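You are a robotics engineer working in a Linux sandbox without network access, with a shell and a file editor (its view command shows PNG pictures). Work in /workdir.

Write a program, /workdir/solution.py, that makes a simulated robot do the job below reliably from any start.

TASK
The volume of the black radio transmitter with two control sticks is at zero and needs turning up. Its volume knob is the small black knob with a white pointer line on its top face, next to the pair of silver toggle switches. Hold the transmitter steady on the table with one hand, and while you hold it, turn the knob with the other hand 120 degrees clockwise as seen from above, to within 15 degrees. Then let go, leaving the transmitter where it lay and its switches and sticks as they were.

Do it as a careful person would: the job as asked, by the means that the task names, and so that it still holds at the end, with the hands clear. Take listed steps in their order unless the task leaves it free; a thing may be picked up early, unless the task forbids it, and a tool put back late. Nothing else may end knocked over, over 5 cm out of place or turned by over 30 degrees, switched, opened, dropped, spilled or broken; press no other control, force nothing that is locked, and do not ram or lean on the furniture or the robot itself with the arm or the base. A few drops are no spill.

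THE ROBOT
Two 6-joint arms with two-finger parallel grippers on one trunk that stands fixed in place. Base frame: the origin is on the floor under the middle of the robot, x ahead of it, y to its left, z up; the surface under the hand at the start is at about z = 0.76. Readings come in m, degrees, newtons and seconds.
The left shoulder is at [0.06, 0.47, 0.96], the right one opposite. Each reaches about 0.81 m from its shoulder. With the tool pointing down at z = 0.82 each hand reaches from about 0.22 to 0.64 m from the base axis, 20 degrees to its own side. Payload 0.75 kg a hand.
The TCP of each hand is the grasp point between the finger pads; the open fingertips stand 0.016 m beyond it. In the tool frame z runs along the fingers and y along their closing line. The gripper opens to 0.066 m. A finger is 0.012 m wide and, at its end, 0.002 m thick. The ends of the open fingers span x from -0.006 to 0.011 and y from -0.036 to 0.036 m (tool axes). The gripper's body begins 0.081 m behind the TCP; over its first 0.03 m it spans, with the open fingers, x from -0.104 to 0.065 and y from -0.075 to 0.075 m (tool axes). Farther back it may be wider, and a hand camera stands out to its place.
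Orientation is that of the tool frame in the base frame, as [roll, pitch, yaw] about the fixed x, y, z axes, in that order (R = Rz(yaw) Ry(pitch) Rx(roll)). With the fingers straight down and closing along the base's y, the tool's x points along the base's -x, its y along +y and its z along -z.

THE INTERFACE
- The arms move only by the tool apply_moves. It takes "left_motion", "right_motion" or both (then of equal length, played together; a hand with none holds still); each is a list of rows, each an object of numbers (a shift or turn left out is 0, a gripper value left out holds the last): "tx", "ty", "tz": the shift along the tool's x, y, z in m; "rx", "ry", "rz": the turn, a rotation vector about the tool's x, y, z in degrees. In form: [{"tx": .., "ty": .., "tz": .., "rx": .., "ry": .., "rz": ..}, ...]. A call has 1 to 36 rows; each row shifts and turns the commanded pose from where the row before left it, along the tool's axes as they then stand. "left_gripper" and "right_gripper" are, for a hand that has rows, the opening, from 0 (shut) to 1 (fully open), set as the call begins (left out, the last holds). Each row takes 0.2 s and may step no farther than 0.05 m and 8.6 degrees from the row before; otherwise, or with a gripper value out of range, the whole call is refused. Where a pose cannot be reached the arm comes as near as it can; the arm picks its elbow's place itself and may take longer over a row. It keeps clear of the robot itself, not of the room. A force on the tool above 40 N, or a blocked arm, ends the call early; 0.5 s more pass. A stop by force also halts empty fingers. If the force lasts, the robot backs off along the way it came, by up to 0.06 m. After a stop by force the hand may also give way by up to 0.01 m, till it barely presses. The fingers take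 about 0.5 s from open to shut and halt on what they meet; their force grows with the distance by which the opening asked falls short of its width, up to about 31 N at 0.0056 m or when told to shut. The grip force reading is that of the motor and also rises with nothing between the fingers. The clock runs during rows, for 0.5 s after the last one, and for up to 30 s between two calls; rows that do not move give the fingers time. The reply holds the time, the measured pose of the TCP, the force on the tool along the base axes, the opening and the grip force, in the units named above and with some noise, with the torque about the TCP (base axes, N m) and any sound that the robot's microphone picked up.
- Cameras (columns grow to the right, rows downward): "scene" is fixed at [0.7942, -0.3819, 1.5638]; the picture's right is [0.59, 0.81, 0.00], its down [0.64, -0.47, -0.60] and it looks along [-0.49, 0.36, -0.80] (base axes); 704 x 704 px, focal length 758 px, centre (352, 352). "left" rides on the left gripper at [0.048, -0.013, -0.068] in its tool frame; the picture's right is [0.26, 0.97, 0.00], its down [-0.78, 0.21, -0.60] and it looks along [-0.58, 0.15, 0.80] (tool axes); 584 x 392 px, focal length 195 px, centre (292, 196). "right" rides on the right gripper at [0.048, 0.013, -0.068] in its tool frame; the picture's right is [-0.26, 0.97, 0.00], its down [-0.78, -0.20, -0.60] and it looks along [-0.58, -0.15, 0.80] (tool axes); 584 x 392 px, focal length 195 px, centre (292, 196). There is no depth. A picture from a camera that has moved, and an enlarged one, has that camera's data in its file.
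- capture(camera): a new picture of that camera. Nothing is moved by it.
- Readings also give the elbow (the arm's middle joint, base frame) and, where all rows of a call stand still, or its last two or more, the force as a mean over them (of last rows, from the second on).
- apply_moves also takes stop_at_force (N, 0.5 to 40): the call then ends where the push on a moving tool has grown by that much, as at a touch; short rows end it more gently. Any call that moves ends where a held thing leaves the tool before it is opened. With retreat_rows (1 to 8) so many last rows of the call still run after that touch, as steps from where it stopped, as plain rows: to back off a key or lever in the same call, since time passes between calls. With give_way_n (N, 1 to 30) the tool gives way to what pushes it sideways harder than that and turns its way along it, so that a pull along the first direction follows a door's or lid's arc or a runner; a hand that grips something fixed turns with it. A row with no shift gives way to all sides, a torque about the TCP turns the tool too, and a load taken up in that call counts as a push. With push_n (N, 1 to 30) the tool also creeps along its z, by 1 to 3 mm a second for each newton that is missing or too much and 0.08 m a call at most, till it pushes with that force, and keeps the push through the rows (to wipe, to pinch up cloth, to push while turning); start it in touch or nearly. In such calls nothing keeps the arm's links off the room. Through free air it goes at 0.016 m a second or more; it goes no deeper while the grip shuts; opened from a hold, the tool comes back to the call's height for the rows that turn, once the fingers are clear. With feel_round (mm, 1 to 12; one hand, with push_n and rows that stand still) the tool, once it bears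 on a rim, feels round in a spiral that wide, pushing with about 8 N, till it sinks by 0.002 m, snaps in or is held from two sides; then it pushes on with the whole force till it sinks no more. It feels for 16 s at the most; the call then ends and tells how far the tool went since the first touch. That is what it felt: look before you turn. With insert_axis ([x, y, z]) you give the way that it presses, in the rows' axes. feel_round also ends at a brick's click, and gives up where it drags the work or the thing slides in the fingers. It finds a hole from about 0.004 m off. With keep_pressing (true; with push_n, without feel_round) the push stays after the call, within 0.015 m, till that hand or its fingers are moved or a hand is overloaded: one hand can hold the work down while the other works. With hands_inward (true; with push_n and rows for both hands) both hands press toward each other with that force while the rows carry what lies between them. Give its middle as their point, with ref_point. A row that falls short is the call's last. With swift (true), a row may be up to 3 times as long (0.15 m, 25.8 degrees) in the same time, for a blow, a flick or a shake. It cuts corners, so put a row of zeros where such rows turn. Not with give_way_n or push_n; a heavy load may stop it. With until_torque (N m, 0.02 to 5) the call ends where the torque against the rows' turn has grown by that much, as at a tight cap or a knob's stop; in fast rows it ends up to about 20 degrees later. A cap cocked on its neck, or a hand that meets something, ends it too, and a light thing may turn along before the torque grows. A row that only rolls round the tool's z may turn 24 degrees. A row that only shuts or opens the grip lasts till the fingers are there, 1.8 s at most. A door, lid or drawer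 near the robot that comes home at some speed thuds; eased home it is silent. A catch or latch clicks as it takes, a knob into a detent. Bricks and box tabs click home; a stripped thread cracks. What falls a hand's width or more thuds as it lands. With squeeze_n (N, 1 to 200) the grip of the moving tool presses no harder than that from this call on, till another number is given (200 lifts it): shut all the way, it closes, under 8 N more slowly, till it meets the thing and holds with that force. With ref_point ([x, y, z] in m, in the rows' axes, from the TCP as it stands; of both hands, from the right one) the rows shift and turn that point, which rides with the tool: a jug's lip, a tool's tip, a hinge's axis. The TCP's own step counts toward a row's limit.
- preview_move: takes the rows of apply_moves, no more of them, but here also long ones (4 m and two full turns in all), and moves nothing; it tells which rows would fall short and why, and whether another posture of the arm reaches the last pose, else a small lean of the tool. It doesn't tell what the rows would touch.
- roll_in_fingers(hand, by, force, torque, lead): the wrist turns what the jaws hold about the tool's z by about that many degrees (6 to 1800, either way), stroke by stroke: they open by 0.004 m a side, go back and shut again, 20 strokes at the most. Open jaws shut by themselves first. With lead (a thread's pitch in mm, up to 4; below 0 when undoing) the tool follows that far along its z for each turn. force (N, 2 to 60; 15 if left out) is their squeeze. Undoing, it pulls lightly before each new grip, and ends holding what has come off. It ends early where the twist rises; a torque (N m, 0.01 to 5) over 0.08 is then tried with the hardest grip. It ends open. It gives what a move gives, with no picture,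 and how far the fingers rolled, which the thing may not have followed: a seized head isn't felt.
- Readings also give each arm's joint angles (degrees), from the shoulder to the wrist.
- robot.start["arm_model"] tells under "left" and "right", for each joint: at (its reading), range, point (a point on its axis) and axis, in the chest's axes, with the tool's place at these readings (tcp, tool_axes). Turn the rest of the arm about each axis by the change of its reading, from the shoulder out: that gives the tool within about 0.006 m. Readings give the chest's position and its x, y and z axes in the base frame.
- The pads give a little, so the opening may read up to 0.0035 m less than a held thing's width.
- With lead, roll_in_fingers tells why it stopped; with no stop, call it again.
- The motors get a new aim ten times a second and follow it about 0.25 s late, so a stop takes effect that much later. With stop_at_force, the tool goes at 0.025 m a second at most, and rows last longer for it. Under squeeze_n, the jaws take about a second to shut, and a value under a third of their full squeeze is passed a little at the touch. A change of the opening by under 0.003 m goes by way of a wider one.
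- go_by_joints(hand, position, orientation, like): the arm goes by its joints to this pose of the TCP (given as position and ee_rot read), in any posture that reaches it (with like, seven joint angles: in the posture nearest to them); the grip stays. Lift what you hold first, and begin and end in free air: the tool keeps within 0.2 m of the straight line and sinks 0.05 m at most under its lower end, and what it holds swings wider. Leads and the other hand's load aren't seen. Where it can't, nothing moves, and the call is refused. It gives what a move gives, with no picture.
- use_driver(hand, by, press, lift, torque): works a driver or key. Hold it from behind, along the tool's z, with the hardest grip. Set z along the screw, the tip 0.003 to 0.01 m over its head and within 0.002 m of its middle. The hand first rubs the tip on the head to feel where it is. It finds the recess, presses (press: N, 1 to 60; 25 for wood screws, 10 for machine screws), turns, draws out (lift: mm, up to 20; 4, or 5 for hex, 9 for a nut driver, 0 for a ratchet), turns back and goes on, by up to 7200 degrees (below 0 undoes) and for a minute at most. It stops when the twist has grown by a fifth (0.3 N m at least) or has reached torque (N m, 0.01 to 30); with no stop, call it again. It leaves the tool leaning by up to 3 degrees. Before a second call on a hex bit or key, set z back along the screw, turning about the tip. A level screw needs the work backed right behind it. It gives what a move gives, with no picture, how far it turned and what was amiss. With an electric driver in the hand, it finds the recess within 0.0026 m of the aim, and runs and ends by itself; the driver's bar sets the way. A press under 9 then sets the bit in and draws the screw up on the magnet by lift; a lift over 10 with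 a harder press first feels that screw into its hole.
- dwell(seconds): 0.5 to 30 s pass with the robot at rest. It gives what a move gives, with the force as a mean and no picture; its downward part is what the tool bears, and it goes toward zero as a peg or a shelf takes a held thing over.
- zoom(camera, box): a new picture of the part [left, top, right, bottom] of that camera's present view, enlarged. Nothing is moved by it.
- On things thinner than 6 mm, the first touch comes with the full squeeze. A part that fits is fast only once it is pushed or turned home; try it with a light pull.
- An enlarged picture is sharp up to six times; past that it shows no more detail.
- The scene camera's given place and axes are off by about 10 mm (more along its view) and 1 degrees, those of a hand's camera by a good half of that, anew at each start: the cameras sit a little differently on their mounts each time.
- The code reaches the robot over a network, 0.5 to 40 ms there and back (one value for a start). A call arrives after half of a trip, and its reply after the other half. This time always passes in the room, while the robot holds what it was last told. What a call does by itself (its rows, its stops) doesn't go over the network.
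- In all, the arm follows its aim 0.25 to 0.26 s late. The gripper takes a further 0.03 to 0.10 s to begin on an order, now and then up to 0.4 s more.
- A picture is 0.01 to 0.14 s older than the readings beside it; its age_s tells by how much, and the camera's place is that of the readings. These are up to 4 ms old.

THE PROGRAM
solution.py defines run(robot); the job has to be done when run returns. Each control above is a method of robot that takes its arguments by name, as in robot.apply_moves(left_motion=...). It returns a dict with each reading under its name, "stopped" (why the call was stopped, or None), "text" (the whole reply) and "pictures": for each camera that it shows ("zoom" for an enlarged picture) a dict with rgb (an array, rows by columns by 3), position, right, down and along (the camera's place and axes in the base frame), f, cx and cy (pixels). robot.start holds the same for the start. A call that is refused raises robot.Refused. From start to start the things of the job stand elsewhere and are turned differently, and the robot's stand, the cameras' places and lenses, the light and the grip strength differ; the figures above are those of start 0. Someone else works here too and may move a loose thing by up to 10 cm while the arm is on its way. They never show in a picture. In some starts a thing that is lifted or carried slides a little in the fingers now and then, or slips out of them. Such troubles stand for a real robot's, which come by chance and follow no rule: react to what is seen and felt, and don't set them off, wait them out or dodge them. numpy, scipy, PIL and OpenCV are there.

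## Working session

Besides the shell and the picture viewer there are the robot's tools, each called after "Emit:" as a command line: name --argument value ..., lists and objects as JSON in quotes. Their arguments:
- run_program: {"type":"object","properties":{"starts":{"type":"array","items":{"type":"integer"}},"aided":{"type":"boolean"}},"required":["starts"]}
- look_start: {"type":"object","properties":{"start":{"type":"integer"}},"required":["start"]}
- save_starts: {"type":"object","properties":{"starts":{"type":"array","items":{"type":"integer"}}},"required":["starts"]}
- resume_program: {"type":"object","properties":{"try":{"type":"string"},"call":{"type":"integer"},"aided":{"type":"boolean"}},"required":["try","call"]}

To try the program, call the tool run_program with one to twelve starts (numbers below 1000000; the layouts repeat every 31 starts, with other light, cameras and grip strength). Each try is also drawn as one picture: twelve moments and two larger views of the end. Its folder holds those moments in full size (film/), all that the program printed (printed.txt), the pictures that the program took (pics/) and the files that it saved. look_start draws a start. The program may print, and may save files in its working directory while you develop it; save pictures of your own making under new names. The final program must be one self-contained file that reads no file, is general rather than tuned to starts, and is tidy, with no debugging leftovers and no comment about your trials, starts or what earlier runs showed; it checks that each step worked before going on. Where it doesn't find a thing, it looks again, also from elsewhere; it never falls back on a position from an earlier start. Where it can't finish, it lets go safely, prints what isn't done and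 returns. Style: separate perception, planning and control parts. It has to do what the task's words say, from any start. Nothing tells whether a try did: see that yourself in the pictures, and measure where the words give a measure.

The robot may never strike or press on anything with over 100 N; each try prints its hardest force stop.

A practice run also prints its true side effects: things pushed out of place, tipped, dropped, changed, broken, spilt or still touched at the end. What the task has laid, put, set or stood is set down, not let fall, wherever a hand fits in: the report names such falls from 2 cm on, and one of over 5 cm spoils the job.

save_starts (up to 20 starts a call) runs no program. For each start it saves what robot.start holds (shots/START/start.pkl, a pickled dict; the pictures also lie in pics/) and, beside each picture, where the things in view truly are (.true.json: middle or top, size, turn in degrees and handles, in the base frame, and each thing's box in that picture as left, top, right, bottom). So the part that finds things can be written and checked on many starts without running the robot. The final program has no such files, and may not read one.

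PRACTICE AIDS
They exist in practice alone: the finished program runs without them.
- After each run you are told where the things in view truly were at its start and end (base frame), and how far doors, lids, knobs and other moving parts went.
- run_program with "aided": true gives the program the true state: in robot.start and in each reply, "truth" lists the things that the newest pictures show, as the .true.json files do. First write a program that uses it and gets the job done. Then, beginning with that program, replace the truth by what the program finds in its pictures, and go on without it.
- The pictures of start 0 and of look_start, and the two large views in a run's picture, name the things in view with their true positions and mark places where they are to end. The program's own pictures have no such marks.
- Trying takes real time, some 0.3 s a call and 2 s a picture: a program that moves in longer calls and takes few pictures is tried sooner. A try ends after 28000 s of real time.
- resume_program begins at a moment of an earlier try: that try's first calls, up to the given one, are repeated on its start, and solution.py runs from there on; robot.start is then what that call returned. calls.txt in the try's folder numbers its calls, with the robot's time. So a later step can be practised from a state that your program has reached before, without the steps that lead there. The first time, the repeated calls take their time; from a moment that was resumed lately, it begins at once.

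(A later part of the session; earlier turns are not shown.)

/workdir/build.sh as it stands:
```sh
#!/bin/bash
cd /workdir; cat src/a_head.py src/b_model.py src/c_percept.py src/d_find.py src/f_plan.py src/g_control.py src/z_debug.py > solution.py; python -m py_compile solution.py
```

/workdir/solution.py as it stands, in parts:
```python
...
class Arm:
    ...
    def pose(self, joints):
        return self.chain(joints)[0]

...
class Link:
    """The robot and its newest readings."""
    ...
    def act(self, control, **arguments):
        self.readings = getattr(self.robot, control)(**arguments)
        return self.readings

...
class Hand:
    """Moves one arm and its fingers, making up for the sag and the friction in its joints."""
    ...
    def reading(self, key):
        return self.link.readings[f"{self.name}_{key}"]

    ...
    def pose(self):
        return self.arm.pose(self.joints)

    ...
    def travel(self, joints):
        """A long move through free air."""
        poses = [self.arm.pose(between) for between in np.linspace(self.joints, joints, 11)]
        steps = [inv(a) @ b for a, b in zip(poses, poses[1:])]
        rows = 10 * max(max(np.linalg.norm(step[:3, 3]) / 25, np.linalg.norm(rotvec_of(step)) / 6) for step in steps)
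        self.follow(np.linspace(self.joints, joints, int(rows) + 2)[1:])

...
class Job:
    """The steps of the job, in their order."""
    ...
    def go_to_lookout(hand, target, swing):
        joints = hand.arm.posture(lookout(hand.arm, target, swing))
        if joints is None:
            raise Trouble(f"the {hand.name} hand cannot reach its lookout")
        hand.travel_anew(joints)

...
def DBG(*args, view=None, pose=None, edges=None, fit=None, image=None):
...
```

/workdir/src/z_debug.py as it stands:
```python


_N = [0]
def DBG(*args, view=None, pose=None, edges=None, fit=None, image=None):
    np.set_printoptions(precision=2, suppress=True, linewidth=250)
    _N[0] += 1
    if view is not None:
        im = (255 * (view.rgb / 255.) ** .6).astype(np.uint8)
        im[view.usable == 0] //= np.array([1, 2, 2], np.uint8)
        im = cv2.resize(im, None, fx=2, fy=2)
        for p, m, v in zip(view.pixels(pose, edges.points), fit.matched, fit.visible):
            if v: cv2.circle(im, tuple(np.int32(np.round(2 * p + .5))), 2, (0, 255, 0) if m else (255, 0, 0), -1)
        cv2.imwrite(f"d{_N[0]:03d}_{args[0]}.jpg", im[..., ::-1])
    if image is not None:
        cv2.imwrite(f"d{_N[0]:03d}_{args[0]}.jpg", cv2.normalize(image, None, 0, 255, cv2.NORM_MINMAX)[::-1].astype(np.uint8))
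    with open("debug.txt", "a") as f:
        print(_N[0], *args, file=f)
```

```bash
cd /workdir && cut -c1-300 runs/013_start12/debug.txt | sed 's/  */ /g' | head -90
```

```text
1 left moved [ 22.41 39.8 -57.72 -23.49 24.58 -31.2 ] miss [-0.01 0.01 0.13 -0.1 -0.07 -0.1 ] sag [0. 1.5 0.45 0. 0. 0. ] fr [0.1 1.2 0.45 0.12 0.25 0.25] err [ 0.22 0.36 -0.79] F [14.4, -15.2, 6.2] t 5.1
2 far [ 45.99 44.51 38.13 -0.1 97.43 -13.1 ] [442.55 74.34 971.11] [14.4, -15.2, 6.2] 5.1 None
3 dwell [ 45.97 44.41 38.24 -0.01 97.34 -13.1 ] [442.46 74.29 971.51] [2.2, -2.5, 0.1] 15.6 None
4 roll [ 45.98 44.38 38.21 -0.11 97.22 -42.4 ] [442.92 74.05 971.98] [13.3, -14.2, 5.4] 16.5 None
5 roll [ 45.98 44.37 37.92 -0.01 97.55 -13.4 ] [442.48 74.09 973.57] [-7.0, 8.3, -4.4] 17.4 None
6 roll [ 45.99 44.38 37.75 -0. 97.58 -42.4 ] [442.64 73.74 974.38] [1.2, -1.7, 1.6] 18.4 None
7 roll [ 45.98 44.4 37.25 -0.01 97.96 -13. ] [442.81 73.85 976.8 ] [8.7, -8.7, 6.0] 19.6 None
8 roll [ 46. 44.4 37.81 -0.1 97.52 -42.5 ] [442.83 73.86 973.9 ] [8.8, -8.1, 3.4] 20.5 None
9 roll [ 46.01 44.39 37.64 0.1 97.66 -13.2 ] [442.32 73.39 974.8 ] [-0.7, 0.7, 0.0] 21.6 None
10 roll [ 46. 44.4 37.63 0. 97.64 -42.3 ] [442.58 73.52 974.8 ] [-1.9, 2.2, -1.2] 22.5 None
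11 roll [ 46. 44.38 37.6 0.1 97.91 -13.5 ] [441.82 73.98 975.09] [-16.4, 15.9, -7.9] 23.4 None
12 roll [ 46. 44.4 37.52 -0. 97.92 -42.3 ] [442.14 74.05 975.31] [-4.1, 4.9, -2.8] 24.3 None
13 roll [ 46. 44.37 37.6 0. 97.92 -13. ] [442.04 74.26 975.17] [-10.3, 11.2, -6.3] 25.4 None
14 gbj [45.98 44.39 38.01 0.09 97.52 16.7 ] [442.14 74.04 972.89] [-11.3, 12.2, -6.6] 26.6 None
15 gbj [ 45.99 44.41 37.32 -0. 98.01 -12.8 ] [442.42 73.97 976.31] [-17.1, 17.4, -8.8] 27.7 None
16 gbj [45.98 44.4 37.4 -0.01 97.8 16.9 ] [442.98 73.79 976. ] [10.6, -9.7, 6.7] 28.8 None
17 gbj [ 45.98 44.41 38.04 0.09 97.34 -12.8 ] [442.56 73.6 972.61] [4.2, -3.5, -0.1] 29.9 None
18 gbj [46.01 44.41 37.72 0. 97.82 16.8 ] [442.05 74.26 974.21] [-14.1, 15.4, -7.2] 31.0 None
19 gbj [ 46. 44.4 37.83 0.1 97.73 -12.7 ] [441.87 74.03 973.8 ] [-15.7, 14.4, -7.3] 32.1 None
20 gbj [45.99 44.38 37.51 -0. 97.92 16.6 ] [442.34 74.24 975.58] [-14.0, 14.0, -7.8] 33.2 None
21 gbj [ 46.03 44.39 37.8 0.01 97.6 -12.7 ] [442.23 73.62 973.99] [-8.2, 7.2, -4.1] 34.3 None
22 left moved [-0.03 -4.89 10.2 -0.01 -5.1 -0.3 ] miss [-0. 0.39 -0.18 0. -0.08 0. ] sag [-0. 1.5 0.49 -0.03 -0.02 -0.03] fr [0.1 1.2 0.49 0.09 0.27 0.22] err [ 0.82 -0.47 -2.71] F [7.9, -10.6, 1.4] t 36.0
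23 far [ 45.9 39.89 47.82 0.2 92.42 -12.9 ] [433.64 83.35 964.49] [7.9, -10.6, 1.4] 36.0 None
24 dwell [ 45.84 39.73 47.92 0.22 92.5 -12.9 ] [433.54 84.12 965.53] [0.9, -1.6, -0.1] 46.6 None
25 roll [ 45.83 39.69 48.12 0.01 92.22 -42.5 ] [434.27 84.38 964.79] [15.3, -15.5, 4.7] 47.5 None
26 roll [ 45.88 39.7 48.13 0.09 92.33 -13.3 ] [433.54 84.23 964.7 ] [6.0, -5.4, -0.9] 48.4 None
27 roll [ 45.87 39.67 48.19 0.09 92.31 -42.6 ] [433.48 84.36 964.66] [9.9, -9.7, 2.6] 49.4 None
28 roll [ 45.97 39.66 48.14 -0.01 92.5 -13.3 ] [432.78 84.37 964.97] [-9.0, 9.8, -7.2] 50.4 None
29 roll [ 45.95 39.63 48.04 -0.02 92.63 -42.4 ] [432.72 84.51 965.83] [3.0, -1.6, -0.4] 51.3 None
30 roll [ 45.97 39.63 47.52 0.09 92.7 -13.7 ] [433.39 83.17 968.53] [8.8, -9.7, 4.8] 52.2 None
31 roll [ 45.98 39.63 47.86 0.09 92.54 -42.7 ] [432.87 83.4 966.73] [3.5, -1.9, 0.7] 53.2 None
32 roll [ 45.97 39.6 47.91 -0.01 92.41 -13.2 ] [433.49 83.57 966.71] [12.6, -12.6, 4.7] 54.4 None
33 roll [ 45.99 39.61 47.85 -0. 92.44 -42.4 ] [433.28 83.31 966.92] [12.0, -13.0, 5.0] 55.3 None
34 roll [ 45.97 39.61 47.72 0.09 92.71 -13.3 ] [432.91 83.65 967.61] [-10.2, 11.1, -5.6] 56.3 None
35 gbj [45.95 39.61 47.51 -0.02 92.81 16.9 ] [433.58 83.85 968.71] [8.8, -9.1, 3.6] 57.4 None
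36 gbj [ 45.97 39.63 47.65 0.09 92.64 -12.7 ] [433.25 83.3 967.83] [3.4, -3.6, -0.5] 58.5 None
37 gbj [45.97 39.59 47.82 -0.01 92.52 16.7 ] [433.43 83.73 967.29] [13.7, -13.1, 5.1] 59.6 None
38 gbj [ 45.99 39.6 47.73 -0. 92.53 -12.5 ] [433.45 83.33 967.7 ] [11.6, -11.1, 4.1] 60.7 None
39 gbj [45.99 39.58 47.72 0.1 92.73 16.8 ] [432.76 83.63 967.98] [-10.7, 10.6, -7.1] 61.8 None
40 gbj [ 45.98 39.57 47.68 0.19 92.8 -12.7 ] [432.48 83.49 968.17] [-12.1, 12.2, -6.7] 62.9 None
41 gbj [45.96 39.57 47.64 -0.01 92.86 16.9 ] [433.09 84.25 968.38] [-5.8, 6.3, -4.1] 64.0 None
42 gbj [ 45.98 39.54 47.67 -0.11 92.65 -12.5 ] [433.59 83.79 968.55] [3.9, -3.0, 0.4] 65.1 None
43 left moved [ 0.02 -6.04 12.33 0.11 -6.15 -0.5 ] miss [ 0. -0.34 0.3 -0. -0.13 0.1 ] sag [-0. 1.62 0.43 -0.03 -0.05 -0.03] fr [0.1 1.31 0.54 0.09 0.25 0.22] err [-0.51 0.48 1.48] F [6.6, -6.9, 1.9] t 66.9
44 far [ 46.04 33.16 60.3 -0.09 86.37 -12.9 ] [417.17 99.99 960.97] [6.6, -6.9, 1.9] 66.9 None
45 dwell [ 46.1 33.09 60. -0.1 86.81 -12.8 ] [416.52 99.89 963.19] [-9.3, 10.0, -6.6] 77.4 None
46 roll [ 46.09 33.08 59.74 -0. 86.85 -42.3 ] [416.88 99.09 964.58] [-12.1, 12.2, -5.7] 78.3 None
47 roll [ 46.1 33.08 59.69 -0. 86.9 -13.2 ] [416.9 99.09 964.88] [-5.8, 5.9, -3.9] 79.3 None
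48 roll [ 46.08 33.1 59.72 0.09 86.52 -42.5 ] [417.53 98.04 964.6 ] [7.5, -8.5, 4.1] 80.3 None
49 roll [ 46.07 33.09 59.93 0.09 86.84 -13.3 ] [416.35 99.51 963.49] [-12.2, 11.2, -6.5] 81.3 None
50 roll [ 46.08 33.1 59.68 0.09 86.88 -42.6 ] [416.75 98.82 964.8 ] [-4.1, 4.2, -1.9] 82.2 None
51 roll [ 46.08 33.09 59.67 -0.01 86.87 -13.5 ] [417.13 99.04 964.89] [-5.7, 6.4, -3.5] 83.2 None
52 roll [ 46.06 33.07 59.71 0.09 86.63 -42.4 ] [417.43 98.41 964.87] [7.5, -7.6, 4.9] 84.1 None
53 roll [ 46.06 33.07 59.72 0.09 86.64 -13.4 ] [417.44 98.5 964.77] [1.2, -1.7, 0.6] 85.0 None
54 roll [ 46.04 33.08 59.7 0.12 86.81 -42.8 ] [417.06 98.91 964.78] [5.2, -6.2, 3.5] 86.0 None
55 roll [ 46.01 33.1 59.71 0.1 86.81 -13.4 ] [417.33 99.18 964.6 ] [5.0, -5.9, 2.2] 87.0 None
56 gbj [46.03 33.09 59.71 0.11 86.81 16.6 ] [417.25 99.1 964.69] [-9.7, 9.0, -5.7] 88.1 None
57 gbj [ 46.01 33.07 59.83 0.2 86.55 -12.8 ] [417.41 98.61 964.26] [4.0, -4.5, 0.7] 89.2 None
58 gbj [46.01 33.07 59.84 0.21 86.55 16.4 ] [417.41 98.7 964.17] [1.7, -1.6, 1.1] 90.3 None
59 gbj [ 46.02 33.07 59.81 0.11 86.73 -12.8 ] [417.18 99.16 964.36] [-4.4, 4.1, -1.9] 91.4 None
60 gbj [46.01 33.06 59.8 0.2 86.72 16.8 ] [417.15 99.06 964.46] [-8.9, 8.8, -3.4] 92.5 None
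61 gbj [ 46.01 33.06 59.84 0.2 86.56 -12.8 ] [417.42 98.69 964.26] [3.8, -6.0, 2.0] 93.6 None
62 gbj [46. 33.07 59.84 0.2 86.55 16.7 ] [417.5 98.79 964.17] [0.9, -3.1, 0.5] 94.7 None
63 gbj [ 45.99 33.06 59.9 -0.11 86.62 -12.6 ] [418.02 99.86 963.96] [-5.0, 6.5, -3.1] 95.8 None
64 rif [ 46.01 33.09 59.83 -0.1 86.63 -12.8 ] [417.97 99.54 964.09] [0.0, 1.4, -0.4] 100.2 the jaws are shut, and hold nothing
65 time: 100.2
left_position: [0.4179, 0.0996, 0.9641]
left_ee_rot: [179.8, 0.6, 121.3]
left_force: [0.0, 1.4, -0.4]
left_mean force: [-1.09, 1.41, -0.29]
left_moment: [0.06, 0.08, -0.01]
left_finger_gap: 0.0001
left_grasp_force: 6.3
left_joint angles: [46.0, 33.1, 0.0, 59.8, -0.1, 86.6, -12.8]
left_elbow: [0.2104, 0.3145, 1.1767]
right_position: [0.3624, -0.2088, 1.0476]
right_ee_rot: [-179.7, -0.7, -180.0]
right_force: [-0.4, 0.8, -0.7]
right_mean force: [-0.06, 0.04, 0.03]
right_moment: [0.0, -0.04, 0.03]
right_finger_gap: 0.0661
right_grasp_force: 0.1
right_joint angles: [40.7, 8.3, 0.0, 81.9, 0.3, 90.5, 40.6]
right_elbow: [0.1386, -0.4065, 1.2494]
chest position: [0.0001, -0.0001, 0.9602]
chest axes: [[1.0, 0.0, 0.0], [0.0, 1.0, 0.0], [0.0, 0.0, 1.0]]
fingers rolled: 0.0
strokes: 0
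stopped: the jaws are shut, and hold nothing
```

```bash
cd /workdir && cat mont.py; python - <<'EOF'
import cv2, numpy as np
ims=[cv2.imread(f'runs/009_start12/d{n:03d}_fit.jpg') for n in (4,5,6,8,10,12)]
ims=[cv2.resize(i,(780,524),interpolation=cv2.INTER_AREA) for i in ims]
cv2.imwrite('m1.png',np.vstack([np.hstack(ims[i:i+2]) for i in (0,2,4)]))
EOF
```

```text
import sys, cv2, numpy as np
# mont.py out cols scale files...
out=sys.argv[1]; cols=int(sys.argv[2]); sc=float(sys.argv[3])
ims=[cv2.imread(f) for f in sys.argv[4:]]
ims=[cv2.resize(i,None,fx=sc,fy=sc,interpolation=cv2.INTER_AREA if sc<1 else cv2.INTER_CUBIC) for i in ims]
H=max(i.shape[0] for i in ims);W=max(i.shape[1] for i in ims)
R=(len(ims)+cols-1)//cols
g=np.zeros((R*H,cols*W,3),np.uint8)
for k,(i,f) in enumerate(zip(ims,sys.argv[4:])):
    i=i.copy(); cv2.putText(i,f.replace('runs/','').replace('pics/','')[-28:],(4,14),0,0.45,(0,0,255),1)
    g[k//cols*H:k//cols*H+i.shape[0],k%cols*W:k%cols*W+i.shape[1]]=i
cv2.imwrite(out,g)
```

View /workdir/m1.png

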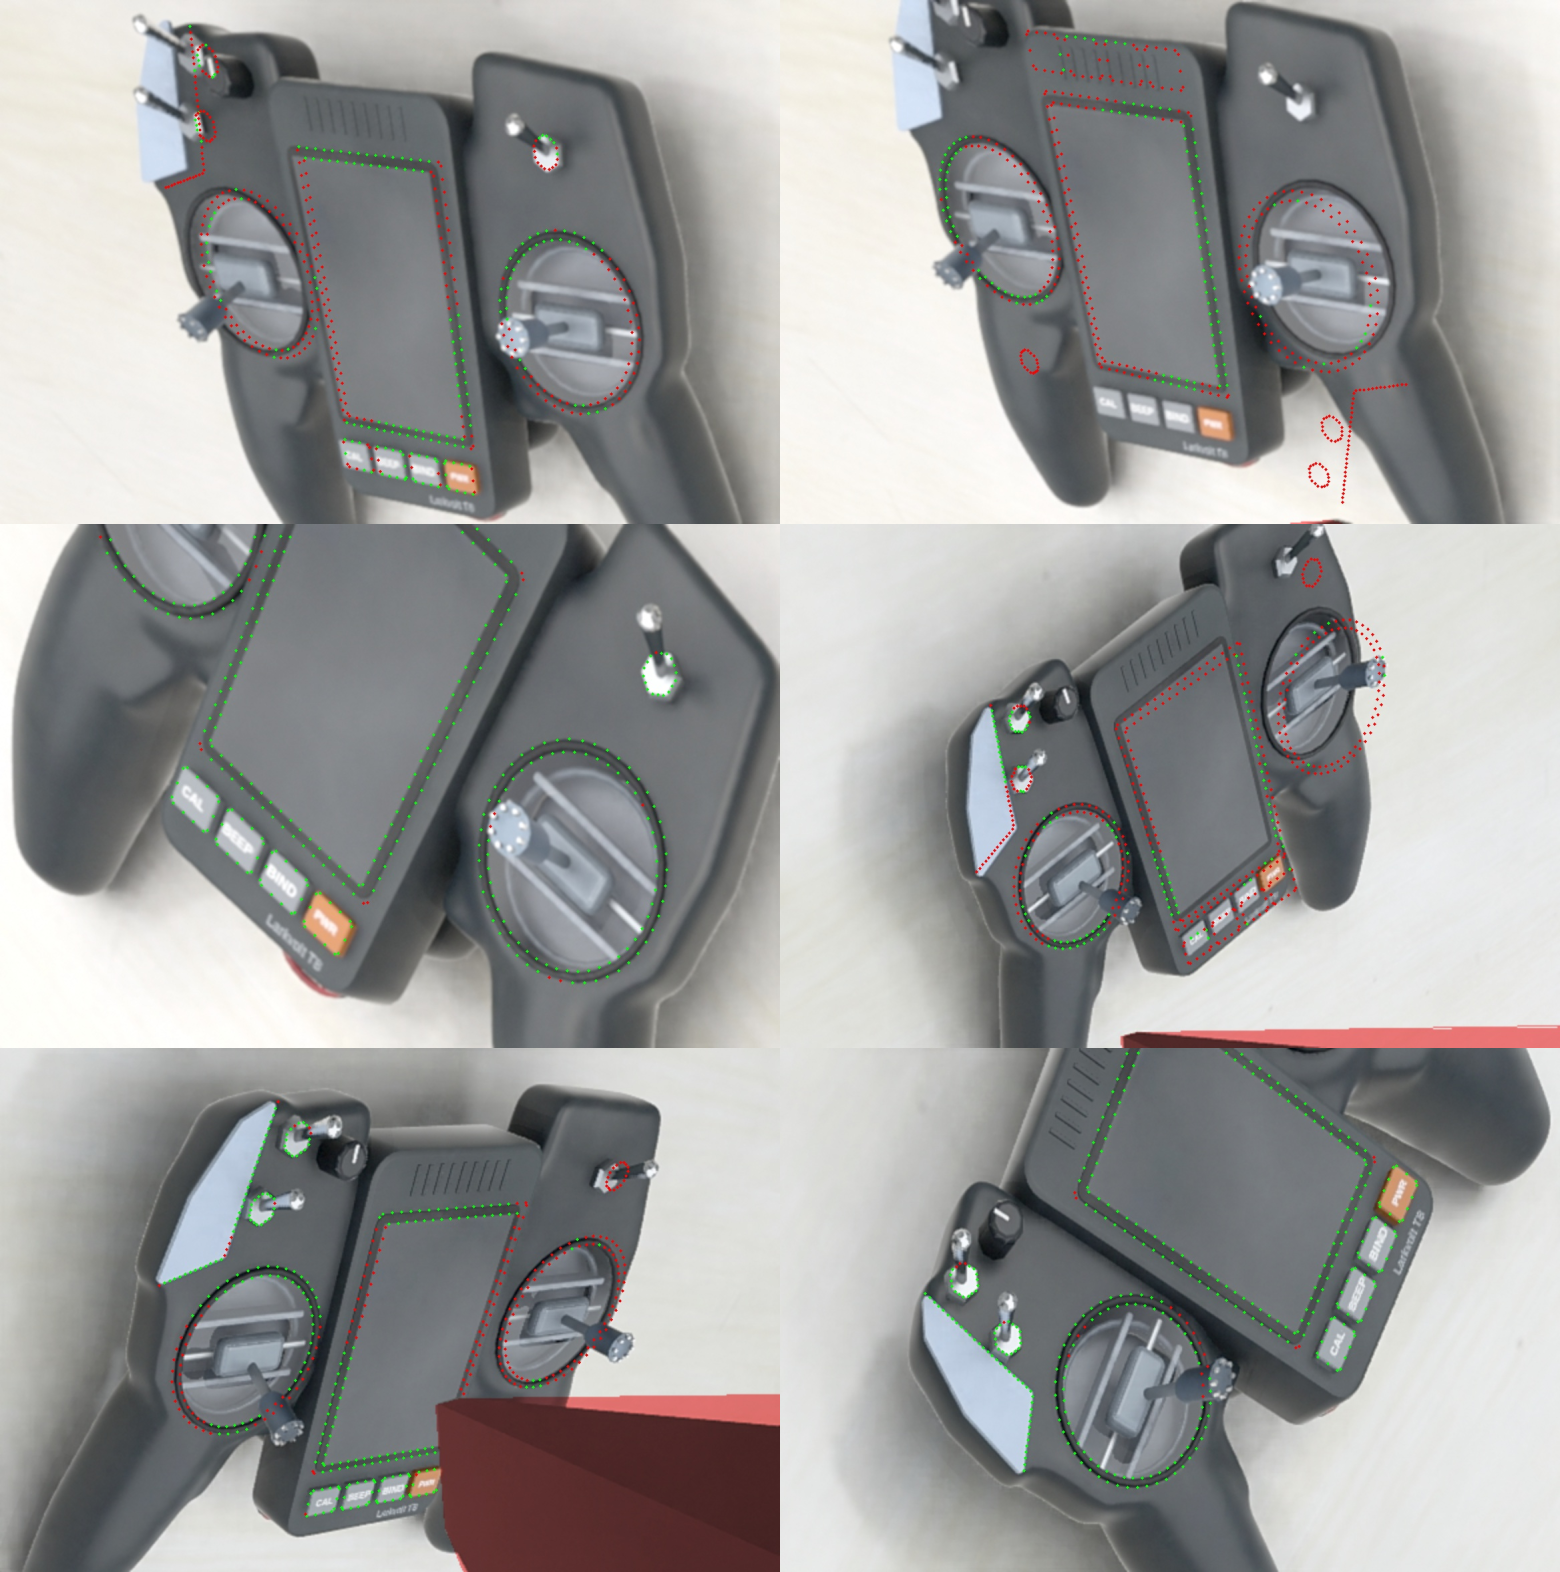

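```bash
cd /workdir && cat > exp3.py <<'EOF'


def run(robot):
    link = Link(robot)
    L, R = Hand(link, "left"), Hand(link, "right")
    target = np.array([450, 0, 811.5])
    def note(tag): 
        DBG(tag, L.joints - L.aim, L.pose[:3,3], L.reading("force"), R.joints - R.aim, R.pose[:3,3], R.reading("force"), link.readings["time"], link.readings["stopped"])
    for h in (L, R): Job.go_to_lookout(h, target, 0)
    L.travel(np.array([10, 35, 55, 0, 90, -13.])); R.travel(np.array([10, 35, 45, 0, 90, -13.]))
    link.act("dwell", seconds=10); note("before")
    try:
        for k in range(6):
            R.travel(np.array([10, 47, 20, 0, 103, -13.])); note("out")
            R.travel(np.array([10, 35, 45, 0, 90, -13.])); note("in")
    except Trouble as t:
        note("stop"); DBG(link.readings["text"][:400])
    for k in range(3):
        link.act("dwell", seconds=10); note("after")
EOF
./build.sh; cat exp3.py >> solution.py
```

```text
(no output)
```

Emit:
run_program --starts '[12]'

```text
start 12: the program ran to its end; ended at 73 s after 20 calls; force stops 0; side effects: none; picture: runs/014_start12/film.png
truly, at the start (base frame, m): radio transmitter middle [0.436, 0.013, 0.786], turned 99.0 degrees; transmitter volume knob middle [0.367, -0.043, 0.815], turned to 0.0 degrees (shut 0.0, open 240.0); pitch stick middle [0.401, 0.068, 0.83], turned to 0.0 degrees (shut 0.0, open 25.0); transmitter backlight switch middle [0.357, 0.059, 0.82], turned to -22.0 degrees (shut -22.0, open 22.0); roll gimbal middle [0.401, 0.068, 0.811], turned to -0.0 degrees (shut 0.0, open 25.0); transmitter power button middle [0.456, 0.036, 0.816], slid to -0.0 (shut 0.0, open 0.001); transmitter mode switch middle [0.379, -0.062, 0.82], turned to -22.0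 degrees (shut -22.0, open 22.0); transmitter arm switch middle [0.362, -0.058, 0.82], turned to -22.0 degrees (shut -22.0, open 22.0); transmitter bind button middle [0.458, 0.022, 0.816], slid to -0.0 (shut 0.0, open 0.001); throttle stick middle [0.43, -0.047, 0.828], turned to -25.0 degrees (shut -25.0, open 25.0); transmitter beeper button middle [0.461, 0.008, 0.816], slid to -0.0 (shut 0.0, open 0.001); transmitter calibrate button middle [0.463, -0.005, 0.816], slid to -0.0 (shut 0.0, open 0.001); yaw gimbal middle [0.421, -0.048, 0.811], turned to 0.0 degrees (shut 0.0, open 25.0)
truly, at the end (base frame, m): radio transmitter middle [0.436, 0.013, 0.786], turned 99.0 degrees; transmitter volume knob middle [0.367, -0.043, 0.815], turned to 0.0 degrees (shut 0.0, open 240.0); front right motor middle [0.787, 0.327, 0.97], turned to -0.0 degrees (shut 0.0, open 360.0); blue battery plug middle [0.588, -0.484, 0.764], turned -6.0 degrees; blue flight battery middle [0.625, -0.54, 0.777], turned -96.0 degrees; green battery plug middle [0.685, -0.502, 0.764], turned 2.0 degrees; goggles top strap middle [0.703, 0.602, 0.801]; green flight battery middle [0.73, -0.552, 0.777], turned -88.0 degrees; blue battery minus lead middle [0.588, -0.583, 0.764]; blue battery plus lead middle [0.585, -0.589, 0.764]; orange battery plug middle [0.786, -0.498, 0.764], turned 7.0 degrees; green battery minus lead middle [0.7, -0.6, 0.764]; green battery plus lead middle [0.698, -0.606, 0.764]; video goggles middle [0.807, 0.615, 0.803], turned -80.0 degrees; pitch stick middle [0.401, 0.068, 0.83], turned to 0.0 degrees (shut 0.0, open 25.0); orange flight battery middle [0.835, -0.544, 0.777], turned -83.0 degrees
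truly, parts that move: transmitter volume knob turns from 0 (shut) to 240 (open) degrees: 0 at the start, 0 to 0 on the way, 0 at the end; pitch stick turns from 0 (shut) to 25 (open) degrees: 0 at the start, 0 to 0 on the way, 0 at the end; transmitter backlight switch turns from -22 (shut) to 22 (open) degrees: -22 at the start, -22 to -22 on the way, -22 at the end; roll gimbal turns from 0 (shut) to 25 (open) degrees: -0 at the start, -0 to -0 on the way, -0 at the end; transmitter power button slides from 0 (shut) to 1 (open) mm: -0 at the start, -0 to -0 on the way, -0 at the end; transmitter mode switch turns from -22 (shut) to 22 (open) degrees: -22 at the start, -22 to -22 on the way, -22 at the end; transmitter arm switch turns from -22 (shut) to 22 (open) degrees: -22 at the start, -22 to -22 on the way, -22 at the end; transmitter bind button slides from 0 (shut) to 1 (open) mm: -0 at the start, -0 to -0 on the way, -0 at the end
```

```bash
cd /workdir && cut -c1-300 runs/014_start12/debug.txt | sed 's/  */ /g' | grep -v moved | head -40
```

```text
3 before [-0.02 1.91 -0.81 -0.01 0.93 -0.2 ] [574.39 379.36 974.92] [-0.3, -0.2, -1.0] [-0.19 0.78 0.97 -0.1 -0.27 -0.2 ] [ 601.9 -376.79 1031.2 ] [2.0, 0.1, 0.6] 20.1 None
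5 out [-0.03 1.91 -0.81 -0.01 0.93 -0.2 ] [574.39 379.45 974.92] [0.6, -0.6, -0.6] [-0.22 0.42 2.36 -0.06 -0.73 -0.26] [ 621.59 -372.95 1040.84] [1.0, 0.1, 0.7] 21.9 None
7 in [-0.03 1.91 -0.81 -0.01 0.93 -0.2 ] [574.39 379.45 974.92] [14.4, -2.8, 5.0] [-0.03 1.21 0.67 -0.08 -0.09 0.04] [ 603.65 -373.79 1027.69] [3.0, 0.5, -0.3] 23.6 None
9 out [-0.04 1.9 -0.74 -0.01 0.91 -0.2 ] [574.23 379.55 974.7 ] [12.9, -2.7, 3.7] [-0.12 1.23 2.29 0.02 -0.84 -0.06] [ 623.01 -371.17 1033.45] [8.9, 1.5, 1.1] 25.4 None
11 in [-0.04 1.9 -0.73 -0.01 0.92 -0.2 ] [574.16 379.55 974.6 ] [10.5, -2.2, 3.2] [-0.1 1.03 0.66 -0.07 -0.06 0.04] [ 603.4 -374.6 1031.91] [-21.3, -3.3, -10.8] 27.1 None
13 out [-0.04 1.84 -0.61 -0.02 0.82 -0.2 ] [574.14 379.64 974.55] [9.3, -1.8, 2.8] [-0.12 2.67 -3.46 -0.08 2.14 -0.06] [ 622.31 -371.48 1049.38] [-13.7, -3.2, -4.0] 28.9 None
15 in [-0.04 1.84 -0.6 -0.02 0.83 -0.2 ] [574.07 379.64 974.54] [7.8, -1.8, 0.9] [ 0. 1.35 1.75 -0.07 -0.55 0.04] [ 600.7 -374.1 1018.47] [-4.4, -0.6, -4.3] 30.6 None
17 out [-0.02 1.84 -0.6 -0.11 0.83 -0.2 ] [574.07 379.76 974.45] [6.8, -1.2, 2.1] [-0.01 0.6 0.26 -0.18 0.36 -0.06] [ 620.4 -371.09 1051.19] [-23.5, -5.1, -9.4] 32.3 None
19 in [-0.02 1.81 -0.53 -0.11 0.81 -0.2 ] [573.92 379.78 974.41] [5.8, -1.8, 2.2] [0.03 1.1 0.75 0.03 0.15 0.04] [ 601.61 -373.59 1026.08] [-19.6, -1.9, -11.2] 34.1 None
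21 out [-0.02 1.81 -0.53 -0.11 0.81 -0.2 ] [573.92 379.78 974.41] [5.7, -0.9, 1.8] [ 0.03 1.77 -0.26 -0.08 0.39 -0.06] [ 623.38 -370.38 1039.77] [7.0, 1.6, 2.7] 35.8 None
23 in [-0.02 1.8 -0.54 -0.11 0.81 -0.2 ] [573.92 379.77 974.51] [4.4, -1.1, 0.9] [ 0.02 1.95 0.04 -0.06 0.16 0.04] [ 604.22 -374.04 1022.69] [22.6, 3.5, 8.1] 37.5 None
25 out [-0.02 1.8 -0.54 -0.11 0.81 -0.2 ] [573.92 379.77 974.51] [4.4, -0.7, 1.5] [ 0.03 0.16 3.4 -0.16 -1.37 -0.06] [ 621.22 -371.43 1038.92] [-15.6, -2.0, -10.0] 39.4 None
27 in [-0.03 1.8 -0.54 -0.11 0.81 -0.2 ] [573.93 379.86 974.5 ] [4.0, -1.0, 1.0] [ 0.03 0.11 2.19 -0.06 -0.7 0.04] [ 600.47 -374.9 1031.11] [-17.9, -3.4, -9.6] 41.1 None
28 after [-0.03 1.74 -0.49 -0.11 0.74 -0.2 ] [574. 379.85 974.85] [2.7, 0.0, -0.3] [ 0.03 0.18 1.89 -0.07 -0.64 0.04] [ 601.13 -374.82 1032.16] [-2.0, 0.0, -1.3] 51.7 None
29 after [-0.04 1.69 -0.45 -0.11 0.7 -0.2 ] [574. 379.96 975.09] [2.5, 0.0, 0.3] [ 0.02 0.21 1.85 -0.07 -0.64 0.04] [ 601.25 -374.9 1032.09] [-1.3, -0.5, -0.4] 62.2 None
30 after [-0.04 1.67 -0.46 -0.11 0.71 -0.2 ] [574.01 379.96 975.27] [1.1, -0.2, -0.8] [ 0.02 0.22 1.86 -0.07 -0.64 0.04] [ 601.25 -374.9 1032. ] [-1.2, -0.8, -0.5] 72.7 None
```

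```bash
cd /workdir && sed -i 's/R.travel(np.array(\[10, 35, 45, 0, 90, -13.\]))/R.travel(np.array([46, 40, 45, 0, 95, -13.]))/g; s/R.travel(np.array(\[10, 47, 20, 0, 103, -13.\]))/R.travel(np.array([46, 48, 28, 0, 104, -13.]))/; s/range(6)/range(12)/' exp3.py && ./build.sh; cat exp3.py >> solution.py
```

```text
(no output)
```

Emit:
run_program --starts '[12]'

```text
start 12: the program ran to its end; ended at 92 s after 32 calls; force stops 0; side effects: none; picture: runs/015_start12/film.png
truly, at the start (base frame, m): radio transmitter middle [0.436, 0.013, 0.786], turned 99.0 degrees; transmitter volume knob middle [0.367, -0.043, 0.815], turned to 0.0 degrees (shut 0.0, open 240.0); pitch stick middle [0.401, 0.068, 0.83], turned to 0.0 degrees (shut 0.0, open 25.0); transmitter backlight switch middle [0.357, 0.059, 0.82], turned to -22.0 degrees (shut -22.0, open 22.0); roll gimbal middle [0.401, 0.068, 0.811], turned to -0.0 degrees (shut 0.0, open 25.0); transmitter power button middle [0.456, 0.036, 0.816], slid to -0.0 (shut 0.0, open 0.001); transmitter mode switch middle [0.379, -0.062, 0.82], turned to -22.0 degrees (shut -22.0, open 22.0); transmitter arm switch middle [0.362, -0.058, 0.82], turned to -22.0 degrees (shut -22.0, open 22.0); transmitter bind button middle [0.458, 0.022, 0.816], slid to -0.0 (shut 0.0, open 0.001); throttle stick middle [0.43, -0.047, 0.828], turned to -25.0 degrees (shut -25.0, open 25.0); transmitter beeper button middle [0.461, 0.008, 0.816], slid to -0.0 (shut 0.0, open 0.001); transmitter calibrate button middle [0.463, -0.005, 0.816], slid to -0.0 (shut 0.0, open 0.001); yaw gimbal middle [0.421, -0.048, 0.811], turned to 0.0 degrees (shut 0.0, open 25.0)
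truly, at the end (base frame, m): radio transmitter middle [0.436, 0.013, 0.786], turned 99.0 degrees; transmitter volume knob middle [0.367, -0.043, 0.815], turned to 0.0 degrees (shut 0.0, open 240.0); throttle stick middle [0.43, -0.047, 0.828], turned to -25.0 degrees (shut -25.0, open 25.0); transmitter mode switch middle [0.379, -0.062, 0.82], turned to -22.0 degrees (shut -22.0, open 22.0); yaw gimbal middle [0.421, -0.048, 0.811], turned to 0.0 degrees (shut 0.0, open 25.0); transmitter arm switch middle [0.362, -0.058, 0.82], turned to -22.0 degrees (shut -22.0, open 22.0); transmitter calibrate button middle [0.463, -0.005, 0.816], slid to -0.0 (shut 0.0, open 0.001); transmitter beeper button middle [0.461, 0.008, 0.816], slid to -0.0 (shut 0.0, open 0.001); transmitter bind button middle [0.458, 0.022, 0.816], slid to -0.0 (shut 0.0, open 0.001); transmitter power button middle [0.456, 0.036, 0.816], slid to -0.0 (shut 0.0, open 0.001); pitch stick middle [0.401, 0.068, 0.83], turned to 0.0 degrees (shut 0.0, open 25.0); front right motor middle [0.787, 0.327, 0.97], turned to -0.0 degrees (shut 0.0, open 360.0); transmitter backlight switch middle [0.357, 0.059, 0.82], turned to -22.0 degrees (shut -22.0, open 22.0); roll gimbal middle [0.401, 0.068, 0.811], turned to -0.0 degrees (shut 0.0, open 25.0); second goggles side strap middle [0.697, 0.511, 0.777]; action camera middle [0.781, 0.557, 0.901], turned -90.0 degrees
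truly, parts that move: transmitter volume knob turns from 0 (shut) to 240 (open) degrees: 0 at the start, 0 to 0 on the way, 0 at the end; pitch stick turns from 0 (shut) to 25 (open) degrees: 0 at the start, 0 to 0 on the way, 0 at the end; transmitter backlight switch turns from -22 (shut) to 22 (open) degrees: -22 at the start, -22 to -22 on the way, -22 at the end; roll gimbal turns from 0 (shut) to 25 (open) degrees: -0 at the start, -0 to -0 on the way, -0 at the end; transmitter power button slides from 0 (shut) to 1 (open) mm: -0 at the start, -0 to -0 on the way, -0 at the end; transmitter mode switch turns from -22 (shut) to 22 (open) degrees: -22 at the start, -22 to -22 on the way, -22 at the end; transmitter arm switch turns from -22 (shut) to 22 (open) degrees: -22 at the start, -22 to -22 on the way, -22 at the end; transmitter bind button slides from 0 (shut) to 1 (open) mm: -0 at the start, -0 to -0 on the way, -0 at the end
```

```bash
cd /workdir && cut -c1-300 runs/015_start12/debug.txt | sed 's/  */ /g' | grep -v moved | tail -18
```

```text
23 in [ 0.02 1.64 -0.32 -0.19 0.5 -0. ] [574.21 379.72 974.85] [1.2, -0.1, -0.2] [ 0.03 1.95 -0.45 -0.03 0.37 -0.03] [434.32 -82.3 976.1 ] [4.2, 4.4, 0.8] 36.9 None
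25 out [ 0.01 1.62 -0.34 -0.2 0.5 -0. ] [574.3 379.81 975.12] [0.8, -1.2, 0.1] [ 0.06 1.48 1.06 0.08 -0.17 -0.03] [443.63 -71.74 984.75] [-14.1, -15.0, -9.6] 38.7 None
27 in [ 0.01 1.62 -0.34 -0.2 0.5 -0. ] [574.3 379.81 975.12] [1.2, 0.1, 0.2] [ 0.06 1.09 1.03 -0.11 -0.09 -0.13] [432.15 -84.53 978.48] [-0.1, -0.6, -1.1] 40.3 None
29 out [ 0.01 1.62 -0.34 -0.2 0.5 -0. ] [574.3 379.81 975.12] [1.2, 0.2, -0.5] [ 0.01 1.38 0.63 0.06 0.03 -0.13] [444.66 -71.62 989.19] [-15.4, -16.4, -10.0] 42.0 None
31 in [ 0.01 1.61 -0.34 -0.2 0.5 -0. ] [574.3 379.81 975.22] [0.5, 1.2, 0.0] [-0.01 1.46 0.66 -0.14 -0.16 -0.13] [434.17 -83.68 976.97] [4.0, 3.4, -0.5] 43.8 None
33 out [ 0.01 1.61 -0.34 -0.2 0.5 -0. ] [574.3 379.81 975.22] [0.5, -0.3, -0.4] [ 0.02 0.98 0.78 -0.13 -0.02 -0.13] [444.69 -72.31 992.67] [-19.6, -19.8, -11.4] 45.5 None
35 in [ 0.01 1.61 -0.34 -0.2 0.5 -0. ] [574.3 379.81 975.22] [0.1, 0.2, -0.9] [ 0.02 1.05 0.35 -0.14 0.29 -0.13] [433.51 -83.98 981.87] [-17.3, -18.9, -9.9] 47.2 None
37 out [-0. 1.6 -0.34 -0.2 0.5 0. ] [574.31 379.9 975.31] [0.2, 0.4, -0.2] [ 0.05 1.84 0.75 -0.03 -0.27 -0.13] [445.43 -70.7 982.52] [22.0, 22.1, 8.3] 48.8 None
39 in [-0. 1.6 -0.34 -0.2 0.5 0. ] [574.31 379.9 975.31] [0.6, 0.0, -0.5] [ 0.04 1.39 0.8 -0.13 -0.24 -0.13] [433.59 -83.53 977.28] [-3.0, -4.3, -4.8] 50.3 None
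41 out [-0. 1.6 -0.34 -0.2 0.5 0. ] [574.31 379.9 975.31] [0.8, 0.2, 0.0] [ 0.02 0.99 0.28 -0.03 0.11 -0.13] [444.81 -71.69 995.4 ] [4.1, 4.2, 4.5] 52.1 None
43 in [-0. 1.6 -0.34 -0.2 0.5 0. ] [574.31 379.9 975.31] [1.0, 0.8, -1.0] [ 0.02 1.48 0.56 -0.03 -0.12 -0.13] [433.61 -83.29 976.11] [14.7, 16.0, 6.0] 53.9 None
45 out [-0. 1.6 -0.35 -0.2 0.5 0. ] [574.31 379.89 975.4 ] [0.7, -0.6, 0.6] [ 0.05 1.32 1.24 -0.02 -0.27 -0.13] [444.1 -72.04 986.18] [-4.9, -5.0, -4.7] 55.6 None
47 in [-0. 1.6 -0.35 -0.2 0.5 0. ] [574.31 379.89 975.4 ] [0.4, -0.4, 0.0] [ 0.05 1.26 0.87 -0.12 -0.13 -0.13] [433.2 -83.84 978.23] [4.8, 3.3, 0.9] 57.2 None
49 out [-0. 1.6 -0.35 -0.2 0.5 0. ] [574.31 379.89 975.4 ] [0.0, 1.1, 0.4] [ 0.1 1.65 -0.41 -0.14 0.65 -0.13] [444.72 -71.34 992.33] [-18.0, -19.7, -10.2] 58.9 None
51 in [-0. 1.6 -0.35 -0.2 0.5 0. ] [574.31 379.89 975.4 ] [0.8, 0.0, 0.1] [ 0.02 1.54 0.65 -0.13 -0.19 -0.13] [433.9 -83.5 975.73] [1.1, -0.8, -2.0] 60.6 None
52 after [-0. 1.59 -0.35 -0.2 0.51 0. ] [574.31 379.89 975.49] [0.2, -0.2, -0.1] [ 0.01 1.47 0.58 -0.04 -0.08 -0.13] [433.62 -83.47 976.86] [0.1, 0.6, -1.5] 71.1 None
53 after [-0. 1.58 -0.35 -0.2 0.51 0. ] [574.32 379.89 975.58] [0.7, 0.1, -0.4] [ 0.02 1.41 0.54 -0.04 0.01 -0.13] [433.41 -83.58 977.6 ] [0.4, 0.8, -0.3] 81.7 None
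54 after [ 0.01 1.55 -0.3 -0.2 0.52 -0. ] [574.06 379.8 975.56] [0.5, 0.0, 0.2] [ 0.02 1.37 0.52 -0.04 0.02 -0.13] [433.42 -83.57 978.06] [0.9, 1.0, -0.7] 92.2 None
```

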